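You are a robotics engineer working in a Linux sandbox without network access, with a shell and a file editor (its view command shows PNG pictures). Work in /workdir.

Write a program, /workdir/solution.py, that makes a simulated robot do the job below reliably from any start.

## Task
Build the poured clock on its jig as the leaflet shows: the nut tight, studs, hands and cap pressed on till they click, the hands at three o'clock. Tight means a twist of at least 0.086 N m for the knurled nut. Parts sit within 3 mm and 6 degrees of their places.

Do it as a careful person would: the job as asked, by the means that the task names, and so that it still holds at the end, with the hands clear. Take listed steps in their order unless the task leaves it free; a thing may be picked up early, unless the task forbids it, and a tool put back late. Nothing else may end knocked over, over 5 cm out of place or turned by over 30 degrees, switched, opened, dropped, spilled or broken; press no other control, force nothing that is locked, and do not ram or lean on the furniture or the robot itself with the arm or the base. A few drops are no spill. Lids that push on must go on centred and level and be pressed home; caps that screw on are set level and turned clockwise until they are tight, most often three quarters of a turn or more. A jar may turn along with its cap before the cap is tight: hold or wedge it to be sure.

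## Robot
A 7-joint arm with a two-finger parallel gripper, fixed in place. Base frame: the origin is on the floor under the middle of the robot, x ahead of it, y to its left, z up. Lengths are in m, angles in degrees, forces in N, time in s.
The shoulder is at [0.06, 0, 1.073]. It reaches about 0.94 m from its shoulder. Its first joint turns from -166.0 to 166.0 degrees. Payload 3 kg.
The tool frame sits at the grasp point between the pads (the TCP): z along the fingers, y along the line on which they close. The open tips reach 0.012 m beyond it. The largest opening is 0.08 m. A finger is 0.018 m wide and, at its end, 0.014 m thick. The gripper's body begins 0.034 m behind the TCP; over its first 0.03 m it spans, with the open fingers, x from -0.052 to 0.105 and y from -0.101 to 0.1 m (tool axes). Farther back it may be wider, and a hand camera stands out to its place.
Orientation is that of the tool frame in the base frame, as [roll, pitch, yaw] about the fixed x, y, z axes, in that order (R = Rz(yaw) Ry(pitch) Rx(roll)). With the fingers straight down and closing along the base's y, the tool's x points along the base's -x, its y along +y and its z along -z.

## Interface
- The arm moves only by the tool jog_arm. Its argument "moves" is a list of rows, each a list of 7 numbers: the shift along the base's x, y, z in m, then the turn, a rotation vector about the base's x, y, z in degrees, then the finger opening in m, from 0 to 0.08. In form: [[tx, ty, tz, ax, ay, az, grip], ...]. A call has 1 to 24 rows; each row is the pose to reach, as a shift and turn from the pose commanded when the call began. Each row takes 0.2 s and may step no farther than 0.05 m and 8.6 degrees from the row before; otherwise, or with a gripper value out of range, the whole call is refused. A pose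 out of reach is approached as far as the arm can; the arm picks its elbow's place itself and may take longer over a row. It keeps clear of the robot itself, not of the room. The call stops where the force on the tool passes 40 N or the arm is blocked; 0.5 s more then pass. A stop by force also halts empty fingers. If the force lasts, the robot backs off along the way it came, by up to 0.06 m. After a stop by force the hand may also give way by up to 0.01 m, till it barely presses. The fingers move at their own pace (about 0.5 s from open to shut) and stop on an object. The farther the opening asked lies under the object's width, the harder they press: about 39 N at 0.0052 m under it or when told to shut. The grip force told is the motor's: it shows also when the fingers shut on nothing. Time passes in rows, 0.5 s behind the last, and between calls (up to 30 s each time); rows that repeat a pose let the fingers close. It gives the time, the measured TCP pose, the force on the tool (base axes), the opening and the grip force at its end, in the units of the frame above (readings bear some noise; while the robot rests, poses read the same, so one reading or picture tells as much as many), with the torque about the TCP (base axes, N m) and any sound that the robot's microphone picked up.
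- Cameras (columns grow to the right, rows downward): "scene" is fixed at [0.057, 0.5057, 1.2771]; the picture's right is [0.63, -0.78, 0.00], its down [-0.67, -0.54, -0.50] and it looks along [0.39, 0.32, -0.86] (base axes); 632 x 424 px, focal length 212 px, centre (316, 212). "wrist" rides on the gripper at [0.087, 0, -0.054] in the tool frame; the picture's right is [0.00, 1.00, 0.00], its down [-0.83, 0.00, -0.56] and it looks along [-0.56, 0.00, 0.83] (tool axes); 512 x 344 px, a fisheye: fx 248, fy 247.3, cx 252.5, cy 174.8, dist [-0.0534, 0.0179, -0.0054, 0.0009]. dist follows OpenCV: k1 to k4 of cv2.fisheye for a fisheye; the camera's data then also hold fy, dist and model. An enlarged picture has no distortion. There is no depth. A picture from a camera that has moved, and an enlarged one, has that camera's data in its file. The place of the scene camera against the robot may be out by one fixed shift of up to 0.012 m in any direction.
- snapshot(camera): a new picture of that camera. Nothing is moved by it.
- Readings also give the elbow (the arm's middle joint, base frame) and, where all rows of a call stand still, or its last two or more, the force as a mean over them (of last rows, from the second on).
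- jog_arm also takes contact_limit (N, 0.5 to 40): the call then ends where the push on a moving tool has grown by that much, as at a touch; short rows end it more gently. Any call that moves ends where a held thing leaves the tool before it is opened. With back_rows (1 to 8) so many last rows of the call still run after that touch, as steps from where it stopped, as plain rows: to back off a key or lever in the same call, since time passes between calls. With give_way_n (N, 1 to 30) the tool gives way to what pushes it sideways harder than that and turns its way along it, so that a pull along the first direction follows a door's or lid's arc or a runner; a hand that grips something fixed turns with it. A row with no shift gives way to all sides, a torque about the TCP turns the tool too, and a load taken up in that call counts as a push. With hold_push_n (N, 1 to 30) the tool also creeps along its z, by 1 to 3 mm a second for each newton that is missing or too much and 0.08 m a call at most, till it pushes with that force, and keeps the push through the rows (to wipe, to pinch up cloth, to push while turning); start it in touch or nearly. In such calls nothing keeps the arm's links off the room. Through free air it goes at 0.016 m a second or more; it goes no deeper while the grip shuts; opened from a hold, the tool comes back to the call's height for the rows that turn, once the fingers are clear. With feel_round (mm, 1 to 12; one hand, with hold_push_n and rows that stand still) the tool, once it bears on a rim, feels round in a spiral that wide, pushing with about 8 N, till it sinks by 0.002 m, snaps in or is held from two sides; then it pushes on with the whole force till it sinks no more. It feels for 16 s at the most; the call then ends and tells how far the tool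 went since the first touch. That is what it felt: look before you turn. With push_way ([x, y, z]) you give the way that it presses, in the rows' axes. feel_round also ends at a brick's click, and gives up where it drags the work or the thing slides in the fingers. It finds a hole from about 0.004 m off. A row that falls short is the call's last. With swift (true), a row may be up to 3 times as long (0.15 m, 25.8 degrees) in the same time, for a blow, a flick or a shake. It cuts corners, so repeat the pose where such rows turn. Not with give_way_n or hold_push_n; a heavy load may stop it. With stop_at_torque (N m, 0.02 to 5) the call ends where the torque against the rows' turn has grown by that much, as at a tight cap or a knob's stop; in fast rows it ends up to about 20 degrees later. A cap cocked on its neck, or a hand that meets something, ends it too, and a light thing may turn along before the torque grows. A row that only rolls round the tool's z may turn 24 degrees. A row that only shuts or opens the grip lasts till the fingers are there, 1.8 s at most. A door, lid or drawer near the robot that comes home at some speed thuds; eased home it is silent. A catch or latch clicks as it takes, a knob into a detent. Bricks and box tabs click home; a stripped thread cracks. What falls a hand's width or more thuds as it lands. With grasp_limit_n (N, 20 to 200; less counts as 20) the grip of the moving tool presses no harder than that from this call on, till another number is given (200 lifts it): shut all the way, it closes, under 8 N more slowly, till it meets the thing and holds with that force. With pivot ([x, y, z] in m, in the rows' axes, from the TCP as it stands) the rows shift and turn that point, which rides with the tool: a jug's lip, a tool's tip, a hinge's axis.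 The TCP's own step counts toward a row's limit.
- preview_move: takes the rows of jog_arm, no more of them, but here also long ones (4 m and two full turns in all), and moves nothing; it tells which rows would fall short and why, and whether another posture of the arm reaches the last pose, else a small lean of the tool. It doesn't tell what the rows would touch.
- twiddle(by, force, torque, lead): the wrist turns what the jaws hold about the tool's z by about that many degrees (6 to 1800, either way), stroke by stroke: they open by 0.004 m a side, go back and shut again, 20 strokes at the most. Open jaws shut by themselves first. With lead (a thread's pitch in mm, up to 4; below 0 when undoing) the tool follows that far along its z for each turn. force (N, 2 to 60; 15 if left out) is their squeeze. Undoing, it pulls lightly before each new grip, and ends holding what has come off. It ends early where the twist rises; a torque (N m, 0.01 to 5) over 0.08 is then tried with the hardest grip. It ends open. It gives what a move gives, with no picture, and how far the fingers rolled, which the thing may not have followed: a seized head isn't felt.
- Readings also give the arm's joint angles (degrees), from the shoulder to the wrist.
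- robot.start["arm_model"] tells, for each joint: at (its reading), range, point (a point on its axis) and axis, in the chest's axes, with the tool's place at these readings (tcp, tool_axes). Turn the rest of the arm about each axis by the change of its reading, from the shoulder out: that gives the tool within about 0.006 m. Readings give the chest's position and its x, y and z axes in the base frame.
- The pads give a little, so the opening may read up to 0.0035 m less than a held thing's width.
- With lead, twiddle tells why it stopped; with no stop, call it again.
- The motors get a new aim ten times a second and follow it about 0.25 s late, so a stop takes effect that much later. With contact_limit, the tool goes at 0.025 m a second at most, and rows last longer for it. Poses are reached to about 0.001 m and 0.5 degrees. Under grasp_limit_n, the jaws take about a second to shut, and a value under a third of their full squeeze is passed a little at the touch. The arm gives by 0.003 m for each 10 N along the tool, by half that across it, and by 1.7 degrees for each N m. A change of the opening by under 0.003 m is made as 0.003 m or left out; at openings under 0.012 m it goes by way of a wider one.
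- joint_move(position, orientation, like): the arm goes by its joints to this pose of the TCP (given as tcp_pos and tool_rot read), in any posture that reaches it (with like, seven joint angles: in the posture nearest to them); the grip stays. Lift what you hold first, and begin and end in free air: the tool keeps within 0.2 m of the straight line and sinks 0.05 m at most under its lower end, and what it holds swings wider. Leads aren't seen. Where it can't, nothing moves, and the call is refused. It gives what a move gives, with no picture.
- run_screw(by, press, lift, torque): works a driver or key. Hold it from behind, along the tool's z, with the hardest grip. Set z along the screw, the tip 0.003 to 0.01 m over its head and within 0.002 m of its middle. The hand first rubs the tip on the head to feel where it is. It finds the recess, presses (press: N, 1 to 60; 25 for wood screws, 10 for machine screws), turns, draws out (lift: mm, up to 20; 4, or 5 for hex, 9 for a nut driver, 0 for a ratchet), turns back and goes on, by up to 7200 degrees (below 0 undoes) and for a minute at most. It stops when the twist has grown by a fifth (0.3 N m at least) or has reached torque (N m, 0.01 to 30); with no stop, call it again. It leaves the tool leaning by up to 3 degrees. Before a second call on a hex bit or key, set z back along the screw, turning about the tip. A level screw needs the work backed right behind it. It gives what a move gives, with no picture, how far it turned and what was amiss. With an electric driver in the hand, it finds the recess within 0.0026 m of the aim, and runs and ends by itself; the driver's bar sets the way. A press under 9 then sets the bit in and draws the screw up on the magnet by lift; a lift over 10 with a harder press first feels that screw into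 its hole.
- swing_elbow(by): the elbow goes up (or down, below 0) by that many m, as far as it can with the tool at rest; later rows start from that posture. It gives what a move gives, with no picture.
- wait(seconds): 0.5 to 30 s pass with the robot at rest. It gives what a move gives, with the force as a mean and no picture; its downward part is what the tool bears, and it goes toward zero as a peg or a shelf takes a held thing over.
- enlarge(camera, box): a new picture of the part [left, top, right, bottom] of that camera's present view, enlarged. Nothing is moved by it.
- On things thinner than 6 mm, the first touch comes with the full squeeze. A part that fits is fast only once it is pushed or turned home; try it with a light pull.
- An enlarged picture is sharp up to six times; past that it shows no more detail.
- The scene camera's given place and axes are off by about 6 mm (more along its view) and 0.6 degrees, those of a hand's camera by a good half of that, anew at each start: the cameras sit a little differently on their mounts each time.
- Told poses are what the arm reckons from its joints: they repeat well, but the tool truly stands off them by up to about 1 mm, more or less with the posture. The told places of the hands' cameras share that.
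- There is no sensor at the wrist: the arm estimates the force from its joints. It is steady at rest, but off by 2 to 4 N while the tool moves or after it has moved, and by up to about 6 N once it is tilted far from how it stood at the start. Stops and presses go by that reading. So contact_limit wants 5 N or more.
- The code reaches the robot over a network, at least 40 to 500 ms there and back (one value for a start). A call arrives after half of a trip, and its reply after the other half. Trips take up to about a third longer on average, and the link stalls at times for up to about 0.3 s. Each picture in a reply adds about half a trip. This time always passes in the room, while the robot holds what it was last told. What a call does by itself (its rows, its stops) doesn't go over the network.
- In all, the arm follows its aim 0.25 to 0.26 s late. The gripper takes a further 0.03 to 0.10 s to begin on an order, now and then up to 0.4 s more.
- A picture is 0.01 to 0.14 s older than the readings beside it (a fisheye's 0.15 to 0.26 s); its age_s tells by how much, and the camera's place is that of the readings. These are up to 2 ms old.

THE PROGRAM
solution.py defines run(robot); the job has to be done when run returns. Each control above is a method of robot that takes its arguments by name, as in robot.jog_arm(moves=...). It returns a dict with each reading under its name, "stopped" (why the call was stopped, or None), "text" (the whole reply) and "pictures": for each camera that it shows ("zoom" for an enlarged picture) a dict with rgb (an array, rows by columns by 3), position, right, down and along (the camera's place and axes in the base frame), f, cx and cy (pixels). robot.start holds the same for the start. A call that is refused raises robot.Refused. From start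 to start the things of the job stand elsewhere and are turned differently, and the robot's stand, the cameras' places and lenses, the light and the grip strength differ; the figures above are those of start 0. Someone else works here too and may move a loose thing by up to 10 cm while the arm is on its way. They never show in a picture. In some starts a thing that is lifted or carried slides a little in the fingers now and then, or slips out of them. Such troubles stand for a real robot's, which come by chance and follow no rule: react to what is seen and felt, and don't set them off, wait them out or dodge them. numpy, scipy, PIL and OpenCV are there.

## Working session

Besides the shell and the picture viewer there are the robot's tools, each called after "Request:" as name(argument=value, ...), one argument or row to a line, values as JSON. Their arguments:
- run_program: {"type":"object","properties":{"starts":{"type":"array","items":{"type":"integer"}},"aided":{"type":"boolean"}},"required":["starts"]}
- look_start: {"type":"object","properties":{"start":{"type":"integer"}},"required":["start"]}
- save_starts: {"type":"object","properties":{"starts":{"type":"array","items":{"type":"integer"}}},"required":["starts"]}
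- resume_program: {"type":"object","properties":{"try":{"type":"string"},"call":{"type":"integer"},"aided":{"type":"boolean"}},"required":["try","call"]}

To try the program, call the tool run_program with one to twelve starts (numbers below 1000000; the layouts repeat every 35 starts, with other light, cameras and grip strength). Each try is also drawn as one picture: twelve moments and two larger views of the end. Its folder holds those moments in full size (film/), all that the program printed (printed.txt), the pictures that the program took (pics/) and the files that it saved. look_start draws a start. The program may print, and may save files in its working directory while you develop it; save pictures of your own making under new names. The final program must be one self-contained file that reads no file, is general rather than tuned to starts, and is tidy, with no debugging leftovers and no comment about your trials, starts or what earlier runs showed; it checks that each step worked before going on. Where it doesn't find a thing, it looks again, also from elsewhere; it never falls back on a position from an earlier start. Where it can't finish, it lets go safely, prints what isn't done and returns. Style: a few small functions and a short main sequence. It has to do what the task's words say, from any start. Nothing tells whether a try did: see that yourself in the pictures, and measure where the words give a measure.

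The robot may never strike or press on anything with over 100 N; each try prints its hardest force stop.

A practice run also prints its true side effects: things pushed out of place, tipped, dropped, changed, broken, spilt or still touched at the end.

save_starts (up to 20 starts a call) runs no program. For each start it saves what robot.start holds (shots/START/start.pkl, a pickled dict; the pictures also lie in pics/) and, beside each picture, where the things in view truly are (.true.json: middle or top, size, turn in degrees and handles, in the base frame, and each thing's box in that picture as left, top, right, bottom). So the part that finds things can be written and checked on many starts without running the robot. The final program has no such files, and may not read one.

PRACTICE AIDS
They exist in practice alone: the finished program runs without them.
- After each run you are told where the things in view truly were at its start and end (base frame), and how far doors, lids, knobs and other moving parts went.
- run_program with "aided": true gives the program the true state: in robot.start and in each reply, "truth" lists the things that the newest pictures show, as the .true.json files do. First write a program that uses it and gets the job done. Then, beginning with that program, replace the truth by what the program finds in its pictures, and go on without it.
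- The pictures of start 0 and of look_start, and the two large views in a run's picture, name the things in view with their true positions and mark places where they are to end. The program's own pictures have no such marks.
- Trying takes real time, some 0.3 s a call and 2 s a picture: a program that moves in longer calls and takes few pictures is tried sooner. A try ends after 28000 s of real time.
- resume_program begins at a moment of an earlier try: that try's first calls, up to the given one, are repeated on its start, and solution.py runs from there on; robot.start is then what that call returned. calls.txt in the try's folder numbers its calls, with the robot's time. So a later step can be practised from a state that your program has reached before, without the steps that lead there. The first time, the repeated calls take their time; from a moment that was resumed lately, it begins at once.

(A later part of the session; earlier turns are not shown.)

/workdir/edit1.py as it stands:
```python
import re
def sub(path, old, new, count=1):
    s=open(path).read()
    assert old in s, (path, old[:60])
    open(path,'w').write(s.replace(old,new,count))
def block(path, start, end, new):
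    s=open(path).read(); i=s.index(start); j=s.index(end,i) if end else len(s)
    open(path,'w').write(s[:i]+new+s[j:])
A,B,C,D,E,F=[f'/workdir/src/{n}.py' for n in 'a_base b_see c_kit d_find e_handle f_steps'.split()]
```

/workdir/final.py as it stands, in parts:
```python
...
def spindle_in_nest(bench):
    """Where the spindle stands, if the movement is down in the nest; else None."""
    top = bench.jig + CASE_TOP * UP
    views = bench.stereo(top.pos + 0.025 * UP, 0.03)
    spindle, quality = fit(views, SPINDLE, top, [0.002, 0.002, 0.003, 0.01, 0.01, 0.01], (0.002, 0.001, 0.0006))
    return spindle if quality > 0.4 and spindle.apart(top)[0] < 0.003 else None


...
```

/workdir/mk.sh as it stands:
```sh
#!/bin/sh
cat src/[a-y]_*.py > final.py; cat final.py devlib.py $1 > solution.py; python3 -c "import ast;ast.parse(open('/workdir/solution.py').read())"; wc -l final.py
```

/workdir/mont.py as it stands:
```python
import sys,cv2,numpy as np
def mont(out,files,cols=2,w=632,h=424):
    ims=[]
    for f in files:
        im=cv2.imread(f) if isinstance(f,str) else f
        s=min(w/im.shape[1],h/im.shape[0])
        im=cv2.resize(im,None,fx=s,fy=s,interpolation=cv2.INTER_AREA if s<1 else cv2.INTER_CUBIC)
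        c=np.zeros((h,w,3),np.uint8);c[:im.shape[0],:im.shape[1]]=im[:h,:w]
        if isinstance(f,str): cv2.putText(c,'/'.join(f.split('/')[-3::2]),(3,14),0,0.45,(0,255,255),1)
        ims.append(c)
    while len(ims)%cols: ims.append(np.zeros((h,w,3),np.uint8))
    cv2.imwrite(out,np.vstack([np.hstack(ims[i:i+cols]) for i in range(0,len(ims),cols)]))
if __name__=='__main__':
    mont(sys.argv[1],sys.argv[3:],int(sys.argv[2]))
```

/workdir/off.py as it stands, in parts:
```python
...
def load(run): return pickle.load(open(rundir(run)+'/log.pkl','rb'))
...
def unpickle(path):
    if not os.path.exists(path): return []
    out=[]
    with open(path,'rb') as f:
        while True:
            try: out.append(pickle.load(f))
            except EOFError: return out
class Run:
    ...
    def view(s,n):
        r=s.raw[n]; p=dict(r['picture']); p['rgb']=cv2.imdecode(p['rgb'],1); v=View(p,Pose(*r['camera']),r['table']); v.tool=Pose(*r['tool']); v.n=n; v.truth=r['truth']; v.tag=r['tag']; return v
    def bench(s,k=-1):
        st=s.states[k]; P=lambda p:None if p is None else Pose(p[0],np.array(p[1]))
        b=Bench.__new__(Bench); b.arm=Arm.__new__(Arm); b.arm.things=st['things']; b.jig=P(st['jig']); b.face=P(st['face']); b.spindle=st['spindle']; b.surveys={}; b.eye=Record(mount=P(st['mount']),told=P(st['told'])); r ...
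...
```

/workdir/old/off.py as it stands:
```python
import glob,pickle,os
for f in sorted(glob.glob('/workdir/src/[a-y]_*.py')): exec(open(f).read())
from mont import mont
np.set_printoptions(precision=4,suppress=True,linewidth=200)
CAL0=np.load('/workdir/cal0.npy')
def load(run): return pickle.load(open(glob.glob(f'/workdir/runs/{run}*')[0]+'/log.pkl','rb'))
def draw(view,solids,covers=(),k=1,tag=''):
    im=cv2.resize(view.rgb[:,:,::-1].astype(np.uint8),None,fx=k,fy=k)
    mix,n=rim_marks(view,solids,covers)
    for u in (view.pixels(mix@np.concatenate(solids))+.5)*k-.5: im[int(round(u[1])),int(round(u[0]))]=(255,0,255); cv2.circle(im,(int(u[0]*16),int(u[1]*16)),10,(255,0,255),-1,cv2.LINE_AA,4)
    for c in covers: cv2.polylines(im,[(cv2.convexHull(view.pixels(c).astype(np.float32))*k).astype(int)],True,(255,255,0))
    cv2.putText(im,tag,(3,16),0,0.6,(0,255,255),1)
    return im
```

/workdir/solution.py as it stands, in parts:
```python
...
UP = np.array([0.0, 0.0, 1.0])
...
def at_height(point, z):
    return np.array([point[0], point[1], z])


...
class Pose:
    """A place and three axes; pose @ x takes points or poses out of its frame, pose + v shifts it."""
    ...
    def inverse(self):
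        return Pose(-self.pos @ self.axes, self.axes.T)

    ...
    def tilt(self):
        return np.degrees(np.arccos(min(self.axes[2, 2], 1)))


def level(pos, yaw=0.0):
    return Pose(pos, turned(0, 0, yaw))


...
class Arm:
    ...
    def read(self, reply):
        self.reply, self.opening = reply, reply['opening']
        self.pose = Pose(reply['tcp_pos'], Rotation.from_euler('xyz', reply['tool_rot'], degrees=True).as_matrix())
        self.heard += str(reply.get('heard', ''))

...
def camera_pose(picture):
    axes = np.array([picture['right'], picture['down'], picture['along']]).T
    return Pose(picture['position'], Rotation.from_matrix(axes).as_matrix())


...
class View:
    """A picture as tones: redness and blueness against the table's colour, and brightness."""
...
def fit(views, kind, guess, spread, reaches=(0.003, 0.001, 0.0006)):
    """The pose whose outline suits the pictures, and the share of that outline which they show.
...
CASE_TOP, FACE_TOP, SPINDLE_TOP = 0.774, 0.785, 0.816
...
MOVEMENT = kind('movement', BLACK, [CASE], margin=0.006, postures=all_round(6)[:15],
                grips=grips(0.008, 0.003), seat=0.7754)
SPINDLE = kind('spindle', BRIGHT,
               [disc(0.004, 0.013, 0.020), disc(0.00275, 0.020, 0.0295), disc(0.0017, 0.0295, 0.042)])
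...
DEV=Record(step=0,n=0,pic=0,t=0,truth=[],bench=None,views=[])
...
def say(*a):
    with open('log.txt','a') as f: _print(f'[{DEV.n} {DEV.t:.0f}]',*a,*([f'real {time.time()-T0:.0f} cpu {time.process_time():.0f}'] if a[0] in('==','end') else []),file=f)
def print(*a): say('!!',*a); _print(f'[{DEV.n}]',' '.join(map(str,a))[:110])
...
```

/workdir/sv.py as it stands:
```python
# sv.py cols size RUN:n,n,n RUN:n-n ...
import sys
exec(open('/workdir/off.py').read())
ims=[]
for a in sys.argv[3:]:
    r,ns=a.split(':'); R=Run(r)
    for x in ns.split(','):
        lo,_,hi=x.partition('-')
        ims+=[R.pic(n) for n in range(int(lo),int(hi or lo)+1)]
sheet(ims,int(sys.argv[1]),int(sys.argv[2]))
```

```bash
cd /workdir && cp old/solution_045.py solution.py; cat > t51.py <<'E'
exec(open('/workdir/off.py').read())
import json
R=Run('046_start114'); b=R.bench(2); table=R.states[2]['table']
def V(n):
    p=json.load(open(f'runs/045_start114/pics/{n:03d}_zoom.json')); p['rgb']=cv2.imread(f'runs/045_start114/pics/{n:03d}_zoom.png')[:,:,::-1]
    tool=camera_pose(p)@b.eye.told.inverse(); v=View(p,tool@b.eye.mount,table); v.tool=tool; return v
def test(views,jig,tag):
    top=jig+CASE_TOP*UP
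    s,q=fit(views,SPINDLE,top,[0.002,0.002,0.003,0.01,0.01,0.01],(0.002,0.001,0.0006))
    m,qm=fit(views,MOVEMENT,level(at_height(s.pos,MOVEMENT.seat),jig.yaw),[0.0005,0.0005,0.001,0.3,0.3,1],(0.002,0.001,0.0006))
    s2,q2=fit(views,SPINDLE,top,[0.002,0.002,0.003,3,3,0.01],(0.002,0.002,0.001,0.0006))
    print(tag,'spindle',np.round((top.inverse()@s).pos*1e3,1),'q %.2f'%q,'| free',np.round((top.inverse()@s2).pos*1e3,1),'tilt %.1f q %.2f'%(s2.tilt(),q2),'| case',np.round((top.inverse()@m).pos*1e3,1),'q %.2f'%qm)
for a,c in ((71,73),(83,85),(95,97),(107,109),(156,158)): test([V(a),V(c)],b.jig,f'114 {a}')
for d in sorted(glob.glob('runs/03[7-9]*/fits.pkl')+glob.glob('runs/04[0-6]*/fits.pkl')):
    name=d.split('/')[1]; fs=[f for f in unpickle(d) if f['who']=='spindle_in_nest']
    if not fs: continue
    r=Run(name)
    for f in fs:
        g=Pose(*f['guess']); test([r.view(n) for n in f['views']],g+-CASE_TOP*UP,name)
E
python3 t51.py 2>&1 | tail -75; tail -n +50 runs/045_start114/calls.txt | head -20 | tr '\n' ';'
```

```text
038_start25 spindle [ 0.3  0.1 -1. ] q 0.98 | free [ 0.2  0.2 -1.1] tilt 0.4 q 0.98 | case [ 1.  -0.7  2.4] q 0.84
038_start26 spindle [ 0.3 -0.7 -0.2] q 1.00 | free [ 0.3 -0.5 -0.3] tilt 0.4 q 0.99 | case [ 1.2 -1.6  2.9] q 0.95
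038_start27 spindle [0.3 0.1 0.5] q 0.90 | free [0.3 0.3 0.3] tilt 0.6 q 0.98 | case [ 1.3 -0.9  3.7] q 0.93
038_start28 spindle [ 0.1 -0.  -0.4] q 0.98 | free [ 0.   0.1 -0.6] tilt 0.3 q 0.97 | case [-0.8 -1.   3.1] q 0.94
038_start29 spindle [-0.4  0.7 -0.8] q 0.98 | free [-0.4  0.7 -0.8] tilt 0.2 q 0.98 | case [-1.2 -0.3  2.5] q 0.77
038_start30 spindle [ 0.1 -0.4  0.1] q 0.97 | free [-0.  -0.3 -0. ] tilt 0.5 q 0.97 | case [ 0.8 -1.4  3.2] q 0.91
038_start31 spindle [ 0.4 -0.1 -1.1] q 0.96 | free [ 0.4 -0.  -1.1] tilt 0.1 q 0.96 | case [ 1.3 -1.2  2.6] q 0.93
039_start22 spindle [ 0.5 -1.   0.7] q 0.89 | free [ 0.4 -0.8  0.5] tilt 0.5 q 0.99 | case [ 1.2 -1.8  3.5] q 0.92
039_start23 spindle [ 1.   0.7 -0.2] q 0.99 | free [ 1.   0.8 -0.4] tilt 0.4 q 0.97 | case [ 1.8 -0.2  2.7] q 0.66
039_start32 spindle [ 0.3 -0.7  1.3] q 0.99 | free [ 0.2 -0.6  1.2] tilt 0.2 q 1.00 | case [ 0.9 -1.6  4. ] q 0.94
039_start33 spindle [ 0.2 -0.6  0. ] q 0.97 | free [ 0.2 -0.4 -0.1] tilt 0.5 q 1.00 | case [ 1.1 -1.5  3.3] q 0.94
039_start34 spindle [ 0.3 -0.3 -0.4] q 0.98 | free [ 0.3 -0.2 -0.5] tilt 0.3 q 0.98 | case [ 1.1 -1.2  2.6] q 0.76
039_start35 spindle [ 0.  -0.2 -0.5] q 0.98 | free [ 0.   0.  -0.7] tilt 0.5 q 0.98 | case [ 0.2 -1.6  5.9] q 0.73
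039_start36 spindle [-0.1  1.1  1.2] q 0.09 | free [0.1 0.6 0.6] tilt 1.0 q 0.10 | case [ 0.  -1.1  5.5] q 0.65
039_start36 spindle [-0.4 -0.  -0.5] q 0.97 | free [-0.4  0.2 -0.7] tilt 0.4 q 0.97 | case [-1.2 -0.4  2.5] q 0.74
039_start44 spindle [-0.3  0.4 -0.6] q 1.00 | free [-0.3  0.6 -0.7] tilt 0.3 q 0.99 | case [-1.1  0.   2.6] q 0.75
039_start56 spindle [ 0.3 -0.  -1. ] q 0.98 | free [ 0.3  0.1 -1.2] tilt 0.4 q 0.99 | case [ 1.2 -1.   2.5] q 0.87
039_start59 spindle [0.5 0.2 0.4] q 0.94 | free [0.6 0.3 0.3] tilt 0.3 q 0.98 | case [ 1.4 -0.7  3.4] q 0.94
039_start61 spindle [ 0.6 -0.5 -0.6] q 0.97 | free [ 0.6 -0.3 -0.8] tilt 0.4 q 0.97 | case [ 1.4 -1.3  2.4] q 0.94
039_start62 spindle [-0.   0.2 -0.3] q 0.97 | free [-0.   0.4 -0.4] tilt 0.4 q 1.00 | case [-1.  -0.8  3.3] q 0.92
040_start0 spindle [-0.   0.3 -0.4] q 0.98 | free [-0.   0.4 -0.4] tilt 0.2 q 0.99 | case [ 0.9 -0.9  3.4] q 0.86
040_start1 spindle [ 0.2 -0.5  0.1] q 0.99 | free [ 0.2 -0.4 -0.1] tilt 0.4 q 0.98 | case [ 1.1 -1.5  3.2] q 0.94
040_start12 spindle [ 0.2 -0.6 -0.5] q 0.98 | free [ 0.2 -0.4 -0.6] tilt 0.5 q 0.98 | case [ 1.  -1.5  2.8] q 0.96
040_start17 spindle [-0.6  0.7  0.2] q 0.98 | free [-0.6  0.8  0.1] tilt 0.3 q 0.98 | case [-1.3 -0.2  3. ] q 0.67
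040_start5 spindle [ 0.1 -0.7  0.4] q 0.96 | free [ 0.1 -0.5  0.3] tilt 0.4 q 0.98 | case [ 0.1 -0.6  1.2] q 0.94
040_start9 spindle [-0.3 -0.8  0.4] q 0.88 | free [-0.4 -0.6  0.2] tilt 0.6 q 0.99 | case [-0.4 -0.6  1.2] q 0.85
041_start58 spindle [-0.7  0.6 -0.5] q 0.98 | free [-0.8  0.6 -0.5] tilt 0.2 q 0.98 | case [-1.6 -0.4  2.6] q 0.67
041_start60 spindle [ 0.8 -0.  -0.4] q 0.97 | free [ 0.8  0.1 -0.6] tilt 0.3 q 0.97 | case [ 1.6 -0.9  2.7] q 0.96
041_start66 spindle [0.5 0.3 0.6] q 0.94 | free [0.5 0.5 0.4] tilt 0.6 q 0.98 | case [ 1.4 -0.5  3.5] q 0.85
041_start72 spindle [-0.1 -0.4 -0.6] q 0.97 | free [-0.1 -0.2 -0.8] tilt 0.6 q 0.97 | case [-0.9 -1.4  2.8] q 0.94
041_start74 spindle [0.2 0.3 0.1] q 0.97 | free [ 0.2  0.4 -0. ] tilt 0.4 q 0.99 | case [ 1.1 -0.7  3.4] q 0.92
041_start77 spindle [ 0.6  0.2 -0.4] q 0.94 | free [ 0.5  0.4 -0.4] tilt 0.6 q 0.97 | case [ 1.4 -0.4  2.6] q 0.93
041_start78 spindle [ 0.  -0.5 -0. ] q 0.98 | free [-0.  -0.3 -0.2] tilt 0.5 q 1.00 | case [-0.8 -1.4  3.1] q 0.88
041_start80 spindle [-0.4 -0.5 -0.3] q 0.97 | free [-0.4 -0.3 -0.4] tilt 0.4 q 0.96 | case [-1.1 -1.5  3.2] q 0.95
041_start81 spindle [0.3 0.3 0.1] q 0.96 | free [ 0.3  0.5 -0.1] tilt 0.5 q 0.98 | case [ 1.3 -0.7  3.5] q 0.96
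041_start84 spindle [ 0.6 -0.5 -0.8] q 0.97 | free [ 0.6 -0.4 -0.9] tilt 0.3 q 0.97 | case [ 1.4 -0.5  2.4] q 0.81
041_start88 spindle [ 0.  -0.1 -0.4] q 0.96 | free [ 0.   0.1 -0.6] tilt 0.5 q 0.97 | case [ 1.  -1.1  2.9] q 0.94
041_start89 spindle [ 0.4 -0.7  0.3] q 0.96 | free [ 0.4 -0.6  0.2] tilt 0.5 q 0.99 | case [ 1.3 -1.8  3.6] q 0.94
042_start100 spindle [0.2 1.3 1.6] q 0.09 | free [0.1 0.7 1. ] tilt 1.2 q 0.08 | case [1.6 0.8 2.6] q 0.35
042_start100 spindle [ 0.5  0.6 -0.5] q 0.97 | free [ 0.5  0.7 -0.7] tilt 0.3 q 0.97 | case [ 1.2 -0.3  2.6] q 0.94
042_start73 spindle [-0.2  0.1 -0. ] q 0.15 | free [ 0.4  0.3 -0.5] tilt 1.1 q 0.13 | case [-1.1  0.3  3.2] q 0.36
042_start73 spindle [ 0.6 -0.4 -0. ] q 0.97 | free [ 0.6 -0.2 -0.1] tilt 0.4 q 0.97 | case [ 1.5 -1.2  2.8] q 0.93
042_start75 spindle [ 1.1 -0.1  2.5] q 0.14 | free [ 0.7 -0.   1.4] tilt 1.5 q 0.18 | case [ 1.4 -0.2  2.1] q 0.22
042_start75 spindle [ 0.8 -0.4  2.5] q 0.17 | free [ 0.2 -0.3  2.1] tilt 1.1 q 0.16 | case [ 1.2 -0.8  1.7] q 0.19
042_start75 spindle [ 1.1 -0.2  2.2] q 0.16 | free [ 0.6 -0.1  1.7] tilt 1.0 q 0.18 | case [ 1.5 -0.5  1.4] q 0.20
042_start75 spindle [ 0.8 -0.2  2.9] q 0.12 | free [ 0.5 -0.   1.7] tilt 1.4 q 0.16 | case [1.2 0.1 3. ] q 0.30
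042_start76 spindle [0.4 0.6 0.6] q 0.39 | free [0.4 3.3 1.5] tilt 5.2 q 0.98 | case [1.1 0.4 2.7] q 0.31
042_start76 spindle [0.3 0.6 0.8] q 0.41 | free [0.3 3.1 1.9] tilt 5.2 q 0.97 | case [1.1 0.6 3. ] q 0.42
042_start76 spindle [0.1 0.7 0.6] q 0.40 | free [-0.   3.3  1.4] tilt 5.1 q 0.96 | case [0.  0.6 5.5] q 0.34
042_start76 spindle [ 0.2 -0.1 -0.3] q 0.97 | free [ 0.2 -0.  -0.4] tilt 0.2 q 0.97 | case [ 1.1 -1.2  3.1] q 0.73
042_start82 spindle [0.  1.3 1.6] q 0.07 | free [-0.1  0.7  1.1] tilt 1.4 q 0.11 | case [1.4 0.8 2.8] q 0.35
042_start82 spindle [-0.6 -0.4  0.7] q 0.84 | free [-0.6 -0.1  0.5] tilt 0.6 q 0.97 | case [-1.4 -1.1  3.2] q 0.93
042_start83 spindle [-0.   0.2  0.9] q 0.11 | free [-0.3 -0.   2.1] tilt 1.2 q 0.15 | case [1.1 0.1 3.4] q 0.40
042_start83 spindle [ 0.4 -0.6  0.2] q 0.96 | free [ 0.4 -0.5  0. ] tilt 0.5 q 0.97 | case [ 1.1 -1.5  3. ] q 0.93
042_start85 spindle [-0.5  0.8 -0.6] q 0.95 | free [-0.5  0.8 -0.6] tilt 0.1 q 0.95 | case [-1.3 -0.5  2.8] q 0.84
042_start86 spindle [ 0.4 -0.3  0.1] q 0.99 | free [ 0.5 -0.2 -0. ] tilt 0.4 q 0.98 | case [ 1.3 -1.2  3.1] q 0.88
042_start87 spindle [-0.   1.2  1.7] q 0.11 | free [-0.   0.6  1.3] tilt 1.1 q 0.12 | case [ 0.  -1.   6.1] q 0.73
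042_start87 spindle [ 0.7 -0.6 -0.5] q 0.98 | free [ 0.7 -0.5 -0.6] tilt 0.3 q 0.98 | case [ 1.5 -0.7  2.5] q 0.83
042_start90 spindle [-1.3 -0.6  1.2] q 0.13 | free [-1.5 -0.4  1.8] tilt 0.9 q 0.10 | case [-1.9 -0.8  0.1] q 0.28
042_start90 spindle [ 0.7 -0.1 -0.3] q 0.96 | free [ 0.7  0.1 -0.5] tilt 0.5 q 0.97 | case [ 1.5 -0.7  2.6] q 0.96
042_start98 spindle [ 0.4 -0.3  0.1] q 0.99 | free [ 0.3 -0.2 -0.1] tilt 0.3 q 0.99 | case [ 1.1 -1.2  3. ] q 0.92
042_start99 spindle [-0.1  1.2  1.7] q 0.10 | free [-0.   0.7  1.1] tilt 1.2 q 0.10 | case [ 0.1 -0.8  6.1] q 0.64
042_start99 spindle [0.1 1.2 1.4] q 0.10 | free [-0.   0.7  0.9] tilt 1.1 q 0.10 | case [ 0.1 -1.1  6.1] q 0.63
042_start99 spindle [ 1.  -0.1 -0.9] q 0.97 | free [ 1.   0.1 -1. ] tilt 0.4 q 0.97 | case [ 1.8 -0.9  2.2] q 0.93
043_start1 spindle [ 0.2  0.1 -0.1] q 0.99 | free [ 0.2  0.2 -0.2] tilt 0.4 q 1.00 | case [ 0.2 -1.2  6.1] q 0.80
043_start2 spindle [ 0.7  0.1 -0.2] q 0.99 | free [ 0.7  0.1 -0.2] tilt 0.2 q 0.99 | case [ 1.5 -0.9  2.8] q 0.91
043_start3 spindle [-0.5 -0.3 -1. ] q 0.98 | free [-0.6 -0.1 -1.2] tilt 0.6 q 0.97 | case [-1.3 -1.1  2.3] q 0.95
043_start4 spindle [ 0.6  0.  -1. ] q 0.97 | free [ 0.6  0.1 -1. ] tilt 0.1 q 0.97 | case [ 1.4 -0.9  2.3] q 0.95
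043_start5 spindle [-0.1  0.3 -0.8] q 1.00 | free [-0.1  0.5 -1. ] tilt 0.5 q 1.00 | case [-0.  -0.8  5.7] q 0.77
043_start6 spindle [-0.5 -0.7  0.3] q 0.95 | free [-0.5 -0.5  0.2] tilt 0.4 q 0.99 | case [-1.4 -1.6  3.4] q 0.95
046_start114 spindle [0.5 0.4 0.3] q 0.10 | free [0.3 0.4 0.8] tilt 1.6 q 0.11 | case [0.8 0.5 2.3] q 0.24
046_start114 spindle [ 0.2 -0.4 -0.8] q 0.95 | free [ 0.2 -0.3 -0.8] tilt 0.2 q 0.96 | case [ 0.9 -1.3  2.4] q 0.96
046_start118 spindle [-0.5  0.6 -0.4] q 0.97 | free [-0.6  0.8 -0.6] tilt 0.5 q 0.98 | case [-1.3  0.2  2.6] q 0.74
046_start119 spindle [-0.2 -0.5 -0.2] q 0.99 | free [-0.2 -0.4 -0.3] tilt 0.4 q 0.99 | case [-1.1 -1.6  3.3] q 0.94
046_start121 spindle [-0.2 -0.2 -0.1] q 0.99 | free [-0.2  0.  -0.3] tilt 0.5 q 0.98 | case [-1.  -1.2  3.2] q 0.86
50 80.8 s jog_arm;51 83.0 s jog_arm;52 100.2 s jog_arm;53 101.5 s jog_arm;54 103.4 s jog_arm;55 104.9 s jog_arm;56 110.4 s jog_arm;57 111.3 s jog_arm;58 111.4 s enlarge;59 113.0 s jog_arm;60 113.2 s enlarge;61 114.2 s jog_arm;62 115.5 s jog_arm;63 116.8 s jog_arm;64 122.7 s jog_arm;65 124.1 s jog_arm;66 125.8 s jog_arm;67 127.3 s jog_arm;68 127.4 s enlarge;69 129.0 s jog_arm;
```

```bash
cd /workdir && python3 t51.py > /tmp/t51.txt 2>&1; head -5 /tmp/t51.txt; awk '{for(i=1;i<=NF;i++) if($i=="q"){print $(i+1); break}}' /tmp/t51.txt | sort -n | uniq -c | awk '{printf "%s×%s ",$2,$1}'; cat > ed51.py <<'E'
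from edit1 import *
sub(F,'''    """Where the spindle stands, if the movement is down in the nest; else None."""''','''    """Where the spindle stands, if it is upright and the movement down in the nest; else None."""''')
sub(F,'return spindle if quality > 0.4 and','return spindle if quality > 0.62 and')
E
python3 ed51.py; ./mk.sh; cp final.py solution.py; diff solution.py old/solution_045.py | grep -c '^[<>]'; awk 'length>120' solution.py; python3 -m pyflakes solution.py 2>&1 | head
```

```text
114 71 spindle [0.8 0.2 0.5] q 0.40 | free [0.8 3.3 1.9] tilt 5.3 q 0.97 | case [1.5 0.1 3. ] q 0.28
114 83 spindle [0.9 0.7 0.5] q 0.39 | free [0.9 3.3 2.3] tilt 5.3 q 0.95 | case [1.5 0.7 3.1] q 0.26
114 95 spindle [0.7 0.5 0.8] q 0.35 | free [0.7 3.2 2.3] tilt 5.3 q 0.97 | case [1.3 0.5 4.3] q 0.32
114 107 spindle [0.3 0.9 0.7] q 0.35 | free [0.2 3.6 2.4] tilt 5.4 q 0.96 | case [0.6 0.8 6. ] q 0.37
114 156 spindle [ 0.4  0.  -1.9] q 0.97 | free [ 0.4 -0.  -1.9] tilt 0.2 q 0.97 | case [ 0.9 -1.9  5.1] q 0.69
0.07×1 0.09×2 0.10×3 0.11×2 0.12×1 0.13×1 0.14×1 0.15×1 0.16×1 0.17×1 0.25×1 0.27×1 0.28×2 0.32×1 0.35×2 0.39×3 0.40×2 0.41×1 0.52×1 0.84×1 0.88×1 0.89×1 0.90×1 0.94×3 0.95×3 0.96×7 0.97×17 0.98×17 0.99×9 1.00×3 1470 final.py
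19
python3.13: No module named pyflakes
```

```bash
cd /workdir && grep "spindle \[[^]]*\] q 0.\(52\|2[5-8]\|32\)" /tmp/t51.txt; grep -c "DEV\|say(" solution.py; cmp solution.py final.py && echo clean
```

```text
038_start22 spindle [ 1.  -0.1  1.3] q 0.28 | free [2.9 1.2 3.4] tilt 4.3 q 0.76 | case [ 0.7 -0.3  3.7] q 0.26
038_start22 spindle [ 1.  -0.2  0.9] q 0.27 | free [2.6 1.7 2.5] tilt 5.6 q 1.00 | case [ 0.7 -1.   3.2] q 0.36
038_start22 spindle [1.2 0.1 1.6] q 0.25 | free [3.2 1.1 2.4] tilt 2.9 q 0.62 | case [0.6 0.  2.1] q 0.22
038_start22 spindle [ 1.2  0.1 -1. ] q 0.28 | free [ 2.1 -0.8 -2.1] tilt 0.4 q 0.60 | case [ 0.3 -0.7  1.7] q 0.51
038_start22 spindle [ 0.9 -1.2 -2.7] q 0.52 | free [ 1.3 -1.8 -1.1] tilt 0.5 q 0.68 | case [ 0.9 -1.4  3.8] q 0.82
038_start22 spindle [ 0.6 -1.1 -1.4] q 0.32 | free [ 1.1 -1.8 -1.9] tilt 0.4 q 0.62 | case [ 0.9 -1.8  3.7] q 0.81
0
clean
```

```bash
cd /workdir && grep "mount" runs/038_start22/log.txt runs/039_start22/log.txt runs/037_start*/log.txt | cut -c1-140 | head -14; grep "!!\|spindle_in_nest" runs/038_start22/log.txt | cut -c1-150 | head -20; diff <(sed -n '/^def calibrate/,/^def /p' runs/038_start22/solution.py) <(sed -n '/^def calibrate/,/^def /p' solution.py)
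```

```text
runs/038_start22/log.txt:[31 44]   mount [-3.918  -2.0546  3.6986] 0.6501915292829855
runs/039_start22/log.txt:[31 44]   mount [-4.1732 -2.5041  3.6846] 0.6340618167125379
runs/037_start35/log.txt:[31 46]   mount [-3.4216 -0.7338  0.4161] 0.30031198491989436
runs/037_start36/log.txt:[31 40]   mount [ 1.6899  1.1104 -0.5768] 0.2746570785614427
runs/037_start38/log.txt:[31 37]   mount [-0.5868  3.1762  5.3908] 0.6173932744619849
runs/037_start39/log.txt:[31 38]   mount [-1.6951 -0.8819 -1.118 ] 0.1689176120240294
runs/037_start41/log.txt:[31 40]   mount [-1.7263 -2.7717 -4.5707] 0.3423415227483391
runs/037_start44/log.txt:[31 36]   mount [ 1.2924 -0.5357  0.0785] 0.35282812373866507
runs/037_start48/log.txt:[31 41]   mount [-1.1235  0.2004  3.0377] 0.3873970895047283
runs/037_start52/log.txt:[31 41]   mount [ 0.8413 -0.341   3.2861] 0.30655072861242527
runs/037_start75/log.txt:[31 39]   mount [ 1.3149 -3.4121 -0.5576] 0.5422620535375882
runs/037_start82/log.txt:[31 53]   mount [ 2.6914  2.9273 -6.2714] 0.24132070840040445
runs/037_start85/log.txt:[31 44]   mount [ 1.3352  2.3387 -2.8553] 0.2335031607670642
runs/037_start86/log.txt:[31 38]   mount [-5.4925  0.1192  0.023 ] 0.5730336042094201
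[59 116]   fit spindle_in_nest spindle [23, 24] [0.5872 0.2009 0.7751] yaw -89.6 tilt 0.0 q 0.26 moved [-0.1 -1.   1.1] 0.0 
[59 116] !! seat_movement: it is not down in the nest
[64 122]   fit spindle_in_nest spindle [25, 26] [0.5871 0.2009 0.7747] yaw -89.6 tilt 0.0 q 0.25 moved [-0.2 -1.   0.7] 0.0 
[178 278] !! seat_movement: no movement was found
[183 284]   fit spindle_in_nest spindle [84, 85] [0.5874 0.2008 0.7752] yaw -89.6 tilt 0.0 q 0.24 moved [ 0.2 -1.2  1.2] 0.0 
[311 468]   fit spindle_in_nest spindle [144, 145] [0.5874 0.2008 0.7729] yaw -89.6 tilt 0.0 q 0.28 moved [ 0.2 -1.2 -1.1] 0.0 
[311 468] !! seat_movement: it is not down in the nest
[316 474]   fit spindle_in_nest spindle [146, 147] [0.5868 0.2006 0.773 ] yaw -89.6 tilt 0.0 q 0.35 moved [-0.5 -1.4 -1. ] 0.0 
[397 618]   fit spindle_in_nest spindle [180, 181] [0.5861 0.201  0.7711] yaw -89.6 tilt 0.0 q 0.52 moved [-1.2 -0.9 -2.9] 0.0 
[397 618] !! seat_movement: it is not down in the nest
[402 624]   fit spindle_in_nest spindle [182, 183] [0.5864 0.2016 0.7725] yaw -89.6 tilt 0.0 q 0.28 moved [-0.9 -0.3 -1.5] 0.0 
[482 733] !! seat_movement: it is no longer where it was
[484 736] !! Stopped at the movement: seat_movement failed again and again. Not done: the movement, clearing the jig, the rubber washer, the face, sea
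5c5,6
<         (0.16, 20, 0, 0, -60), (0.21, 0, 20, 0, 0), (0.15, 20, 0, -0.06, 0), (0.15, 20, 0, 0.06, 0), (0.14, 25, 0, 0, 60), (0.17, 20, 0, 0, 140))]
---
>         (0.16, 20, 0, 0, -60), (0.21, 0, 20, 0, 0), (0.15, 20, 0, -0.06, 0), (0.15, 20, 0, 0.06, 0),
>         (0.14, 25, 0, 0, 60), (0.17, 20, 0, 0, 140))]
10c11,12
<         errors = [(lens(view.picture, (view.tool @ mount).inverse() @ marks) - uv) / view.picture['f'] for view, uv in zip(views, seen)]
---
>         errors = [(lens(view.picture, (view.tool @ mount).inverse() @ marks) - uv) / view.picture['f']
>                   for view, uv in zip(views, seen)]
13,14c15,16
<     best = least_squares(gaps, np.zeros(9), x_scale=[0.001] * 3 + [0.3] * 3 + [0.001, 0.001, 1])
<     if np.std(best.fun) > 0.003:
---
>     solved = least_squares(gaps, np.zeros(9), x_scale=[0.001] * 3 + [0.3] * 3 + [0.001, 0.001, 1])
>     if np.std(solved.fun) > 0.003:
16c18
<     eye.mount = eye.told.nudged(best.x[:6])
---
>     eye.mount = eye.told.nudged(solved.x[:6])
```

```bash
cd /workdir && grep "spindle_in_nest" runs/039_start22/log.txt | cut -c1-100; N=$(grep "spindle_in_nest" runs/039_start22/log.txt | sed 's/.*spindle \[\([0-9]*\), \([0-9]*\)\].*/\1,\2/'); python3 sv.py 4 380 038_start22:23,24,144,145,180,181 039_start22:$N; diff <(sed -n '/^def spindle_in_nest/,/^def /p' runs/038_start22/solution.py) <(sed -n '/^def spindle_in_nest/,/^def /p' solution.py)
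```

```text
[58 121]   fit spindle_in_nest spindle [23, 24] [0.5842 0.1994 0.7747] yaw -90.0 tilt 0.0 q 0.89 mov
2c2
<     """Where the spindle stands, if the movement is down in the nest; else None."""
---
>     """Where the spindle stands, if it is upright and the movement down in the nest; else None."""
6c6
<     return spindle if quality > 0.4 and spindle.apart(top)[0] < 0.003 else None
---
>     return spindle if quality > 0.62 and spindle.apart(top)[0] < 0.003 else None
```

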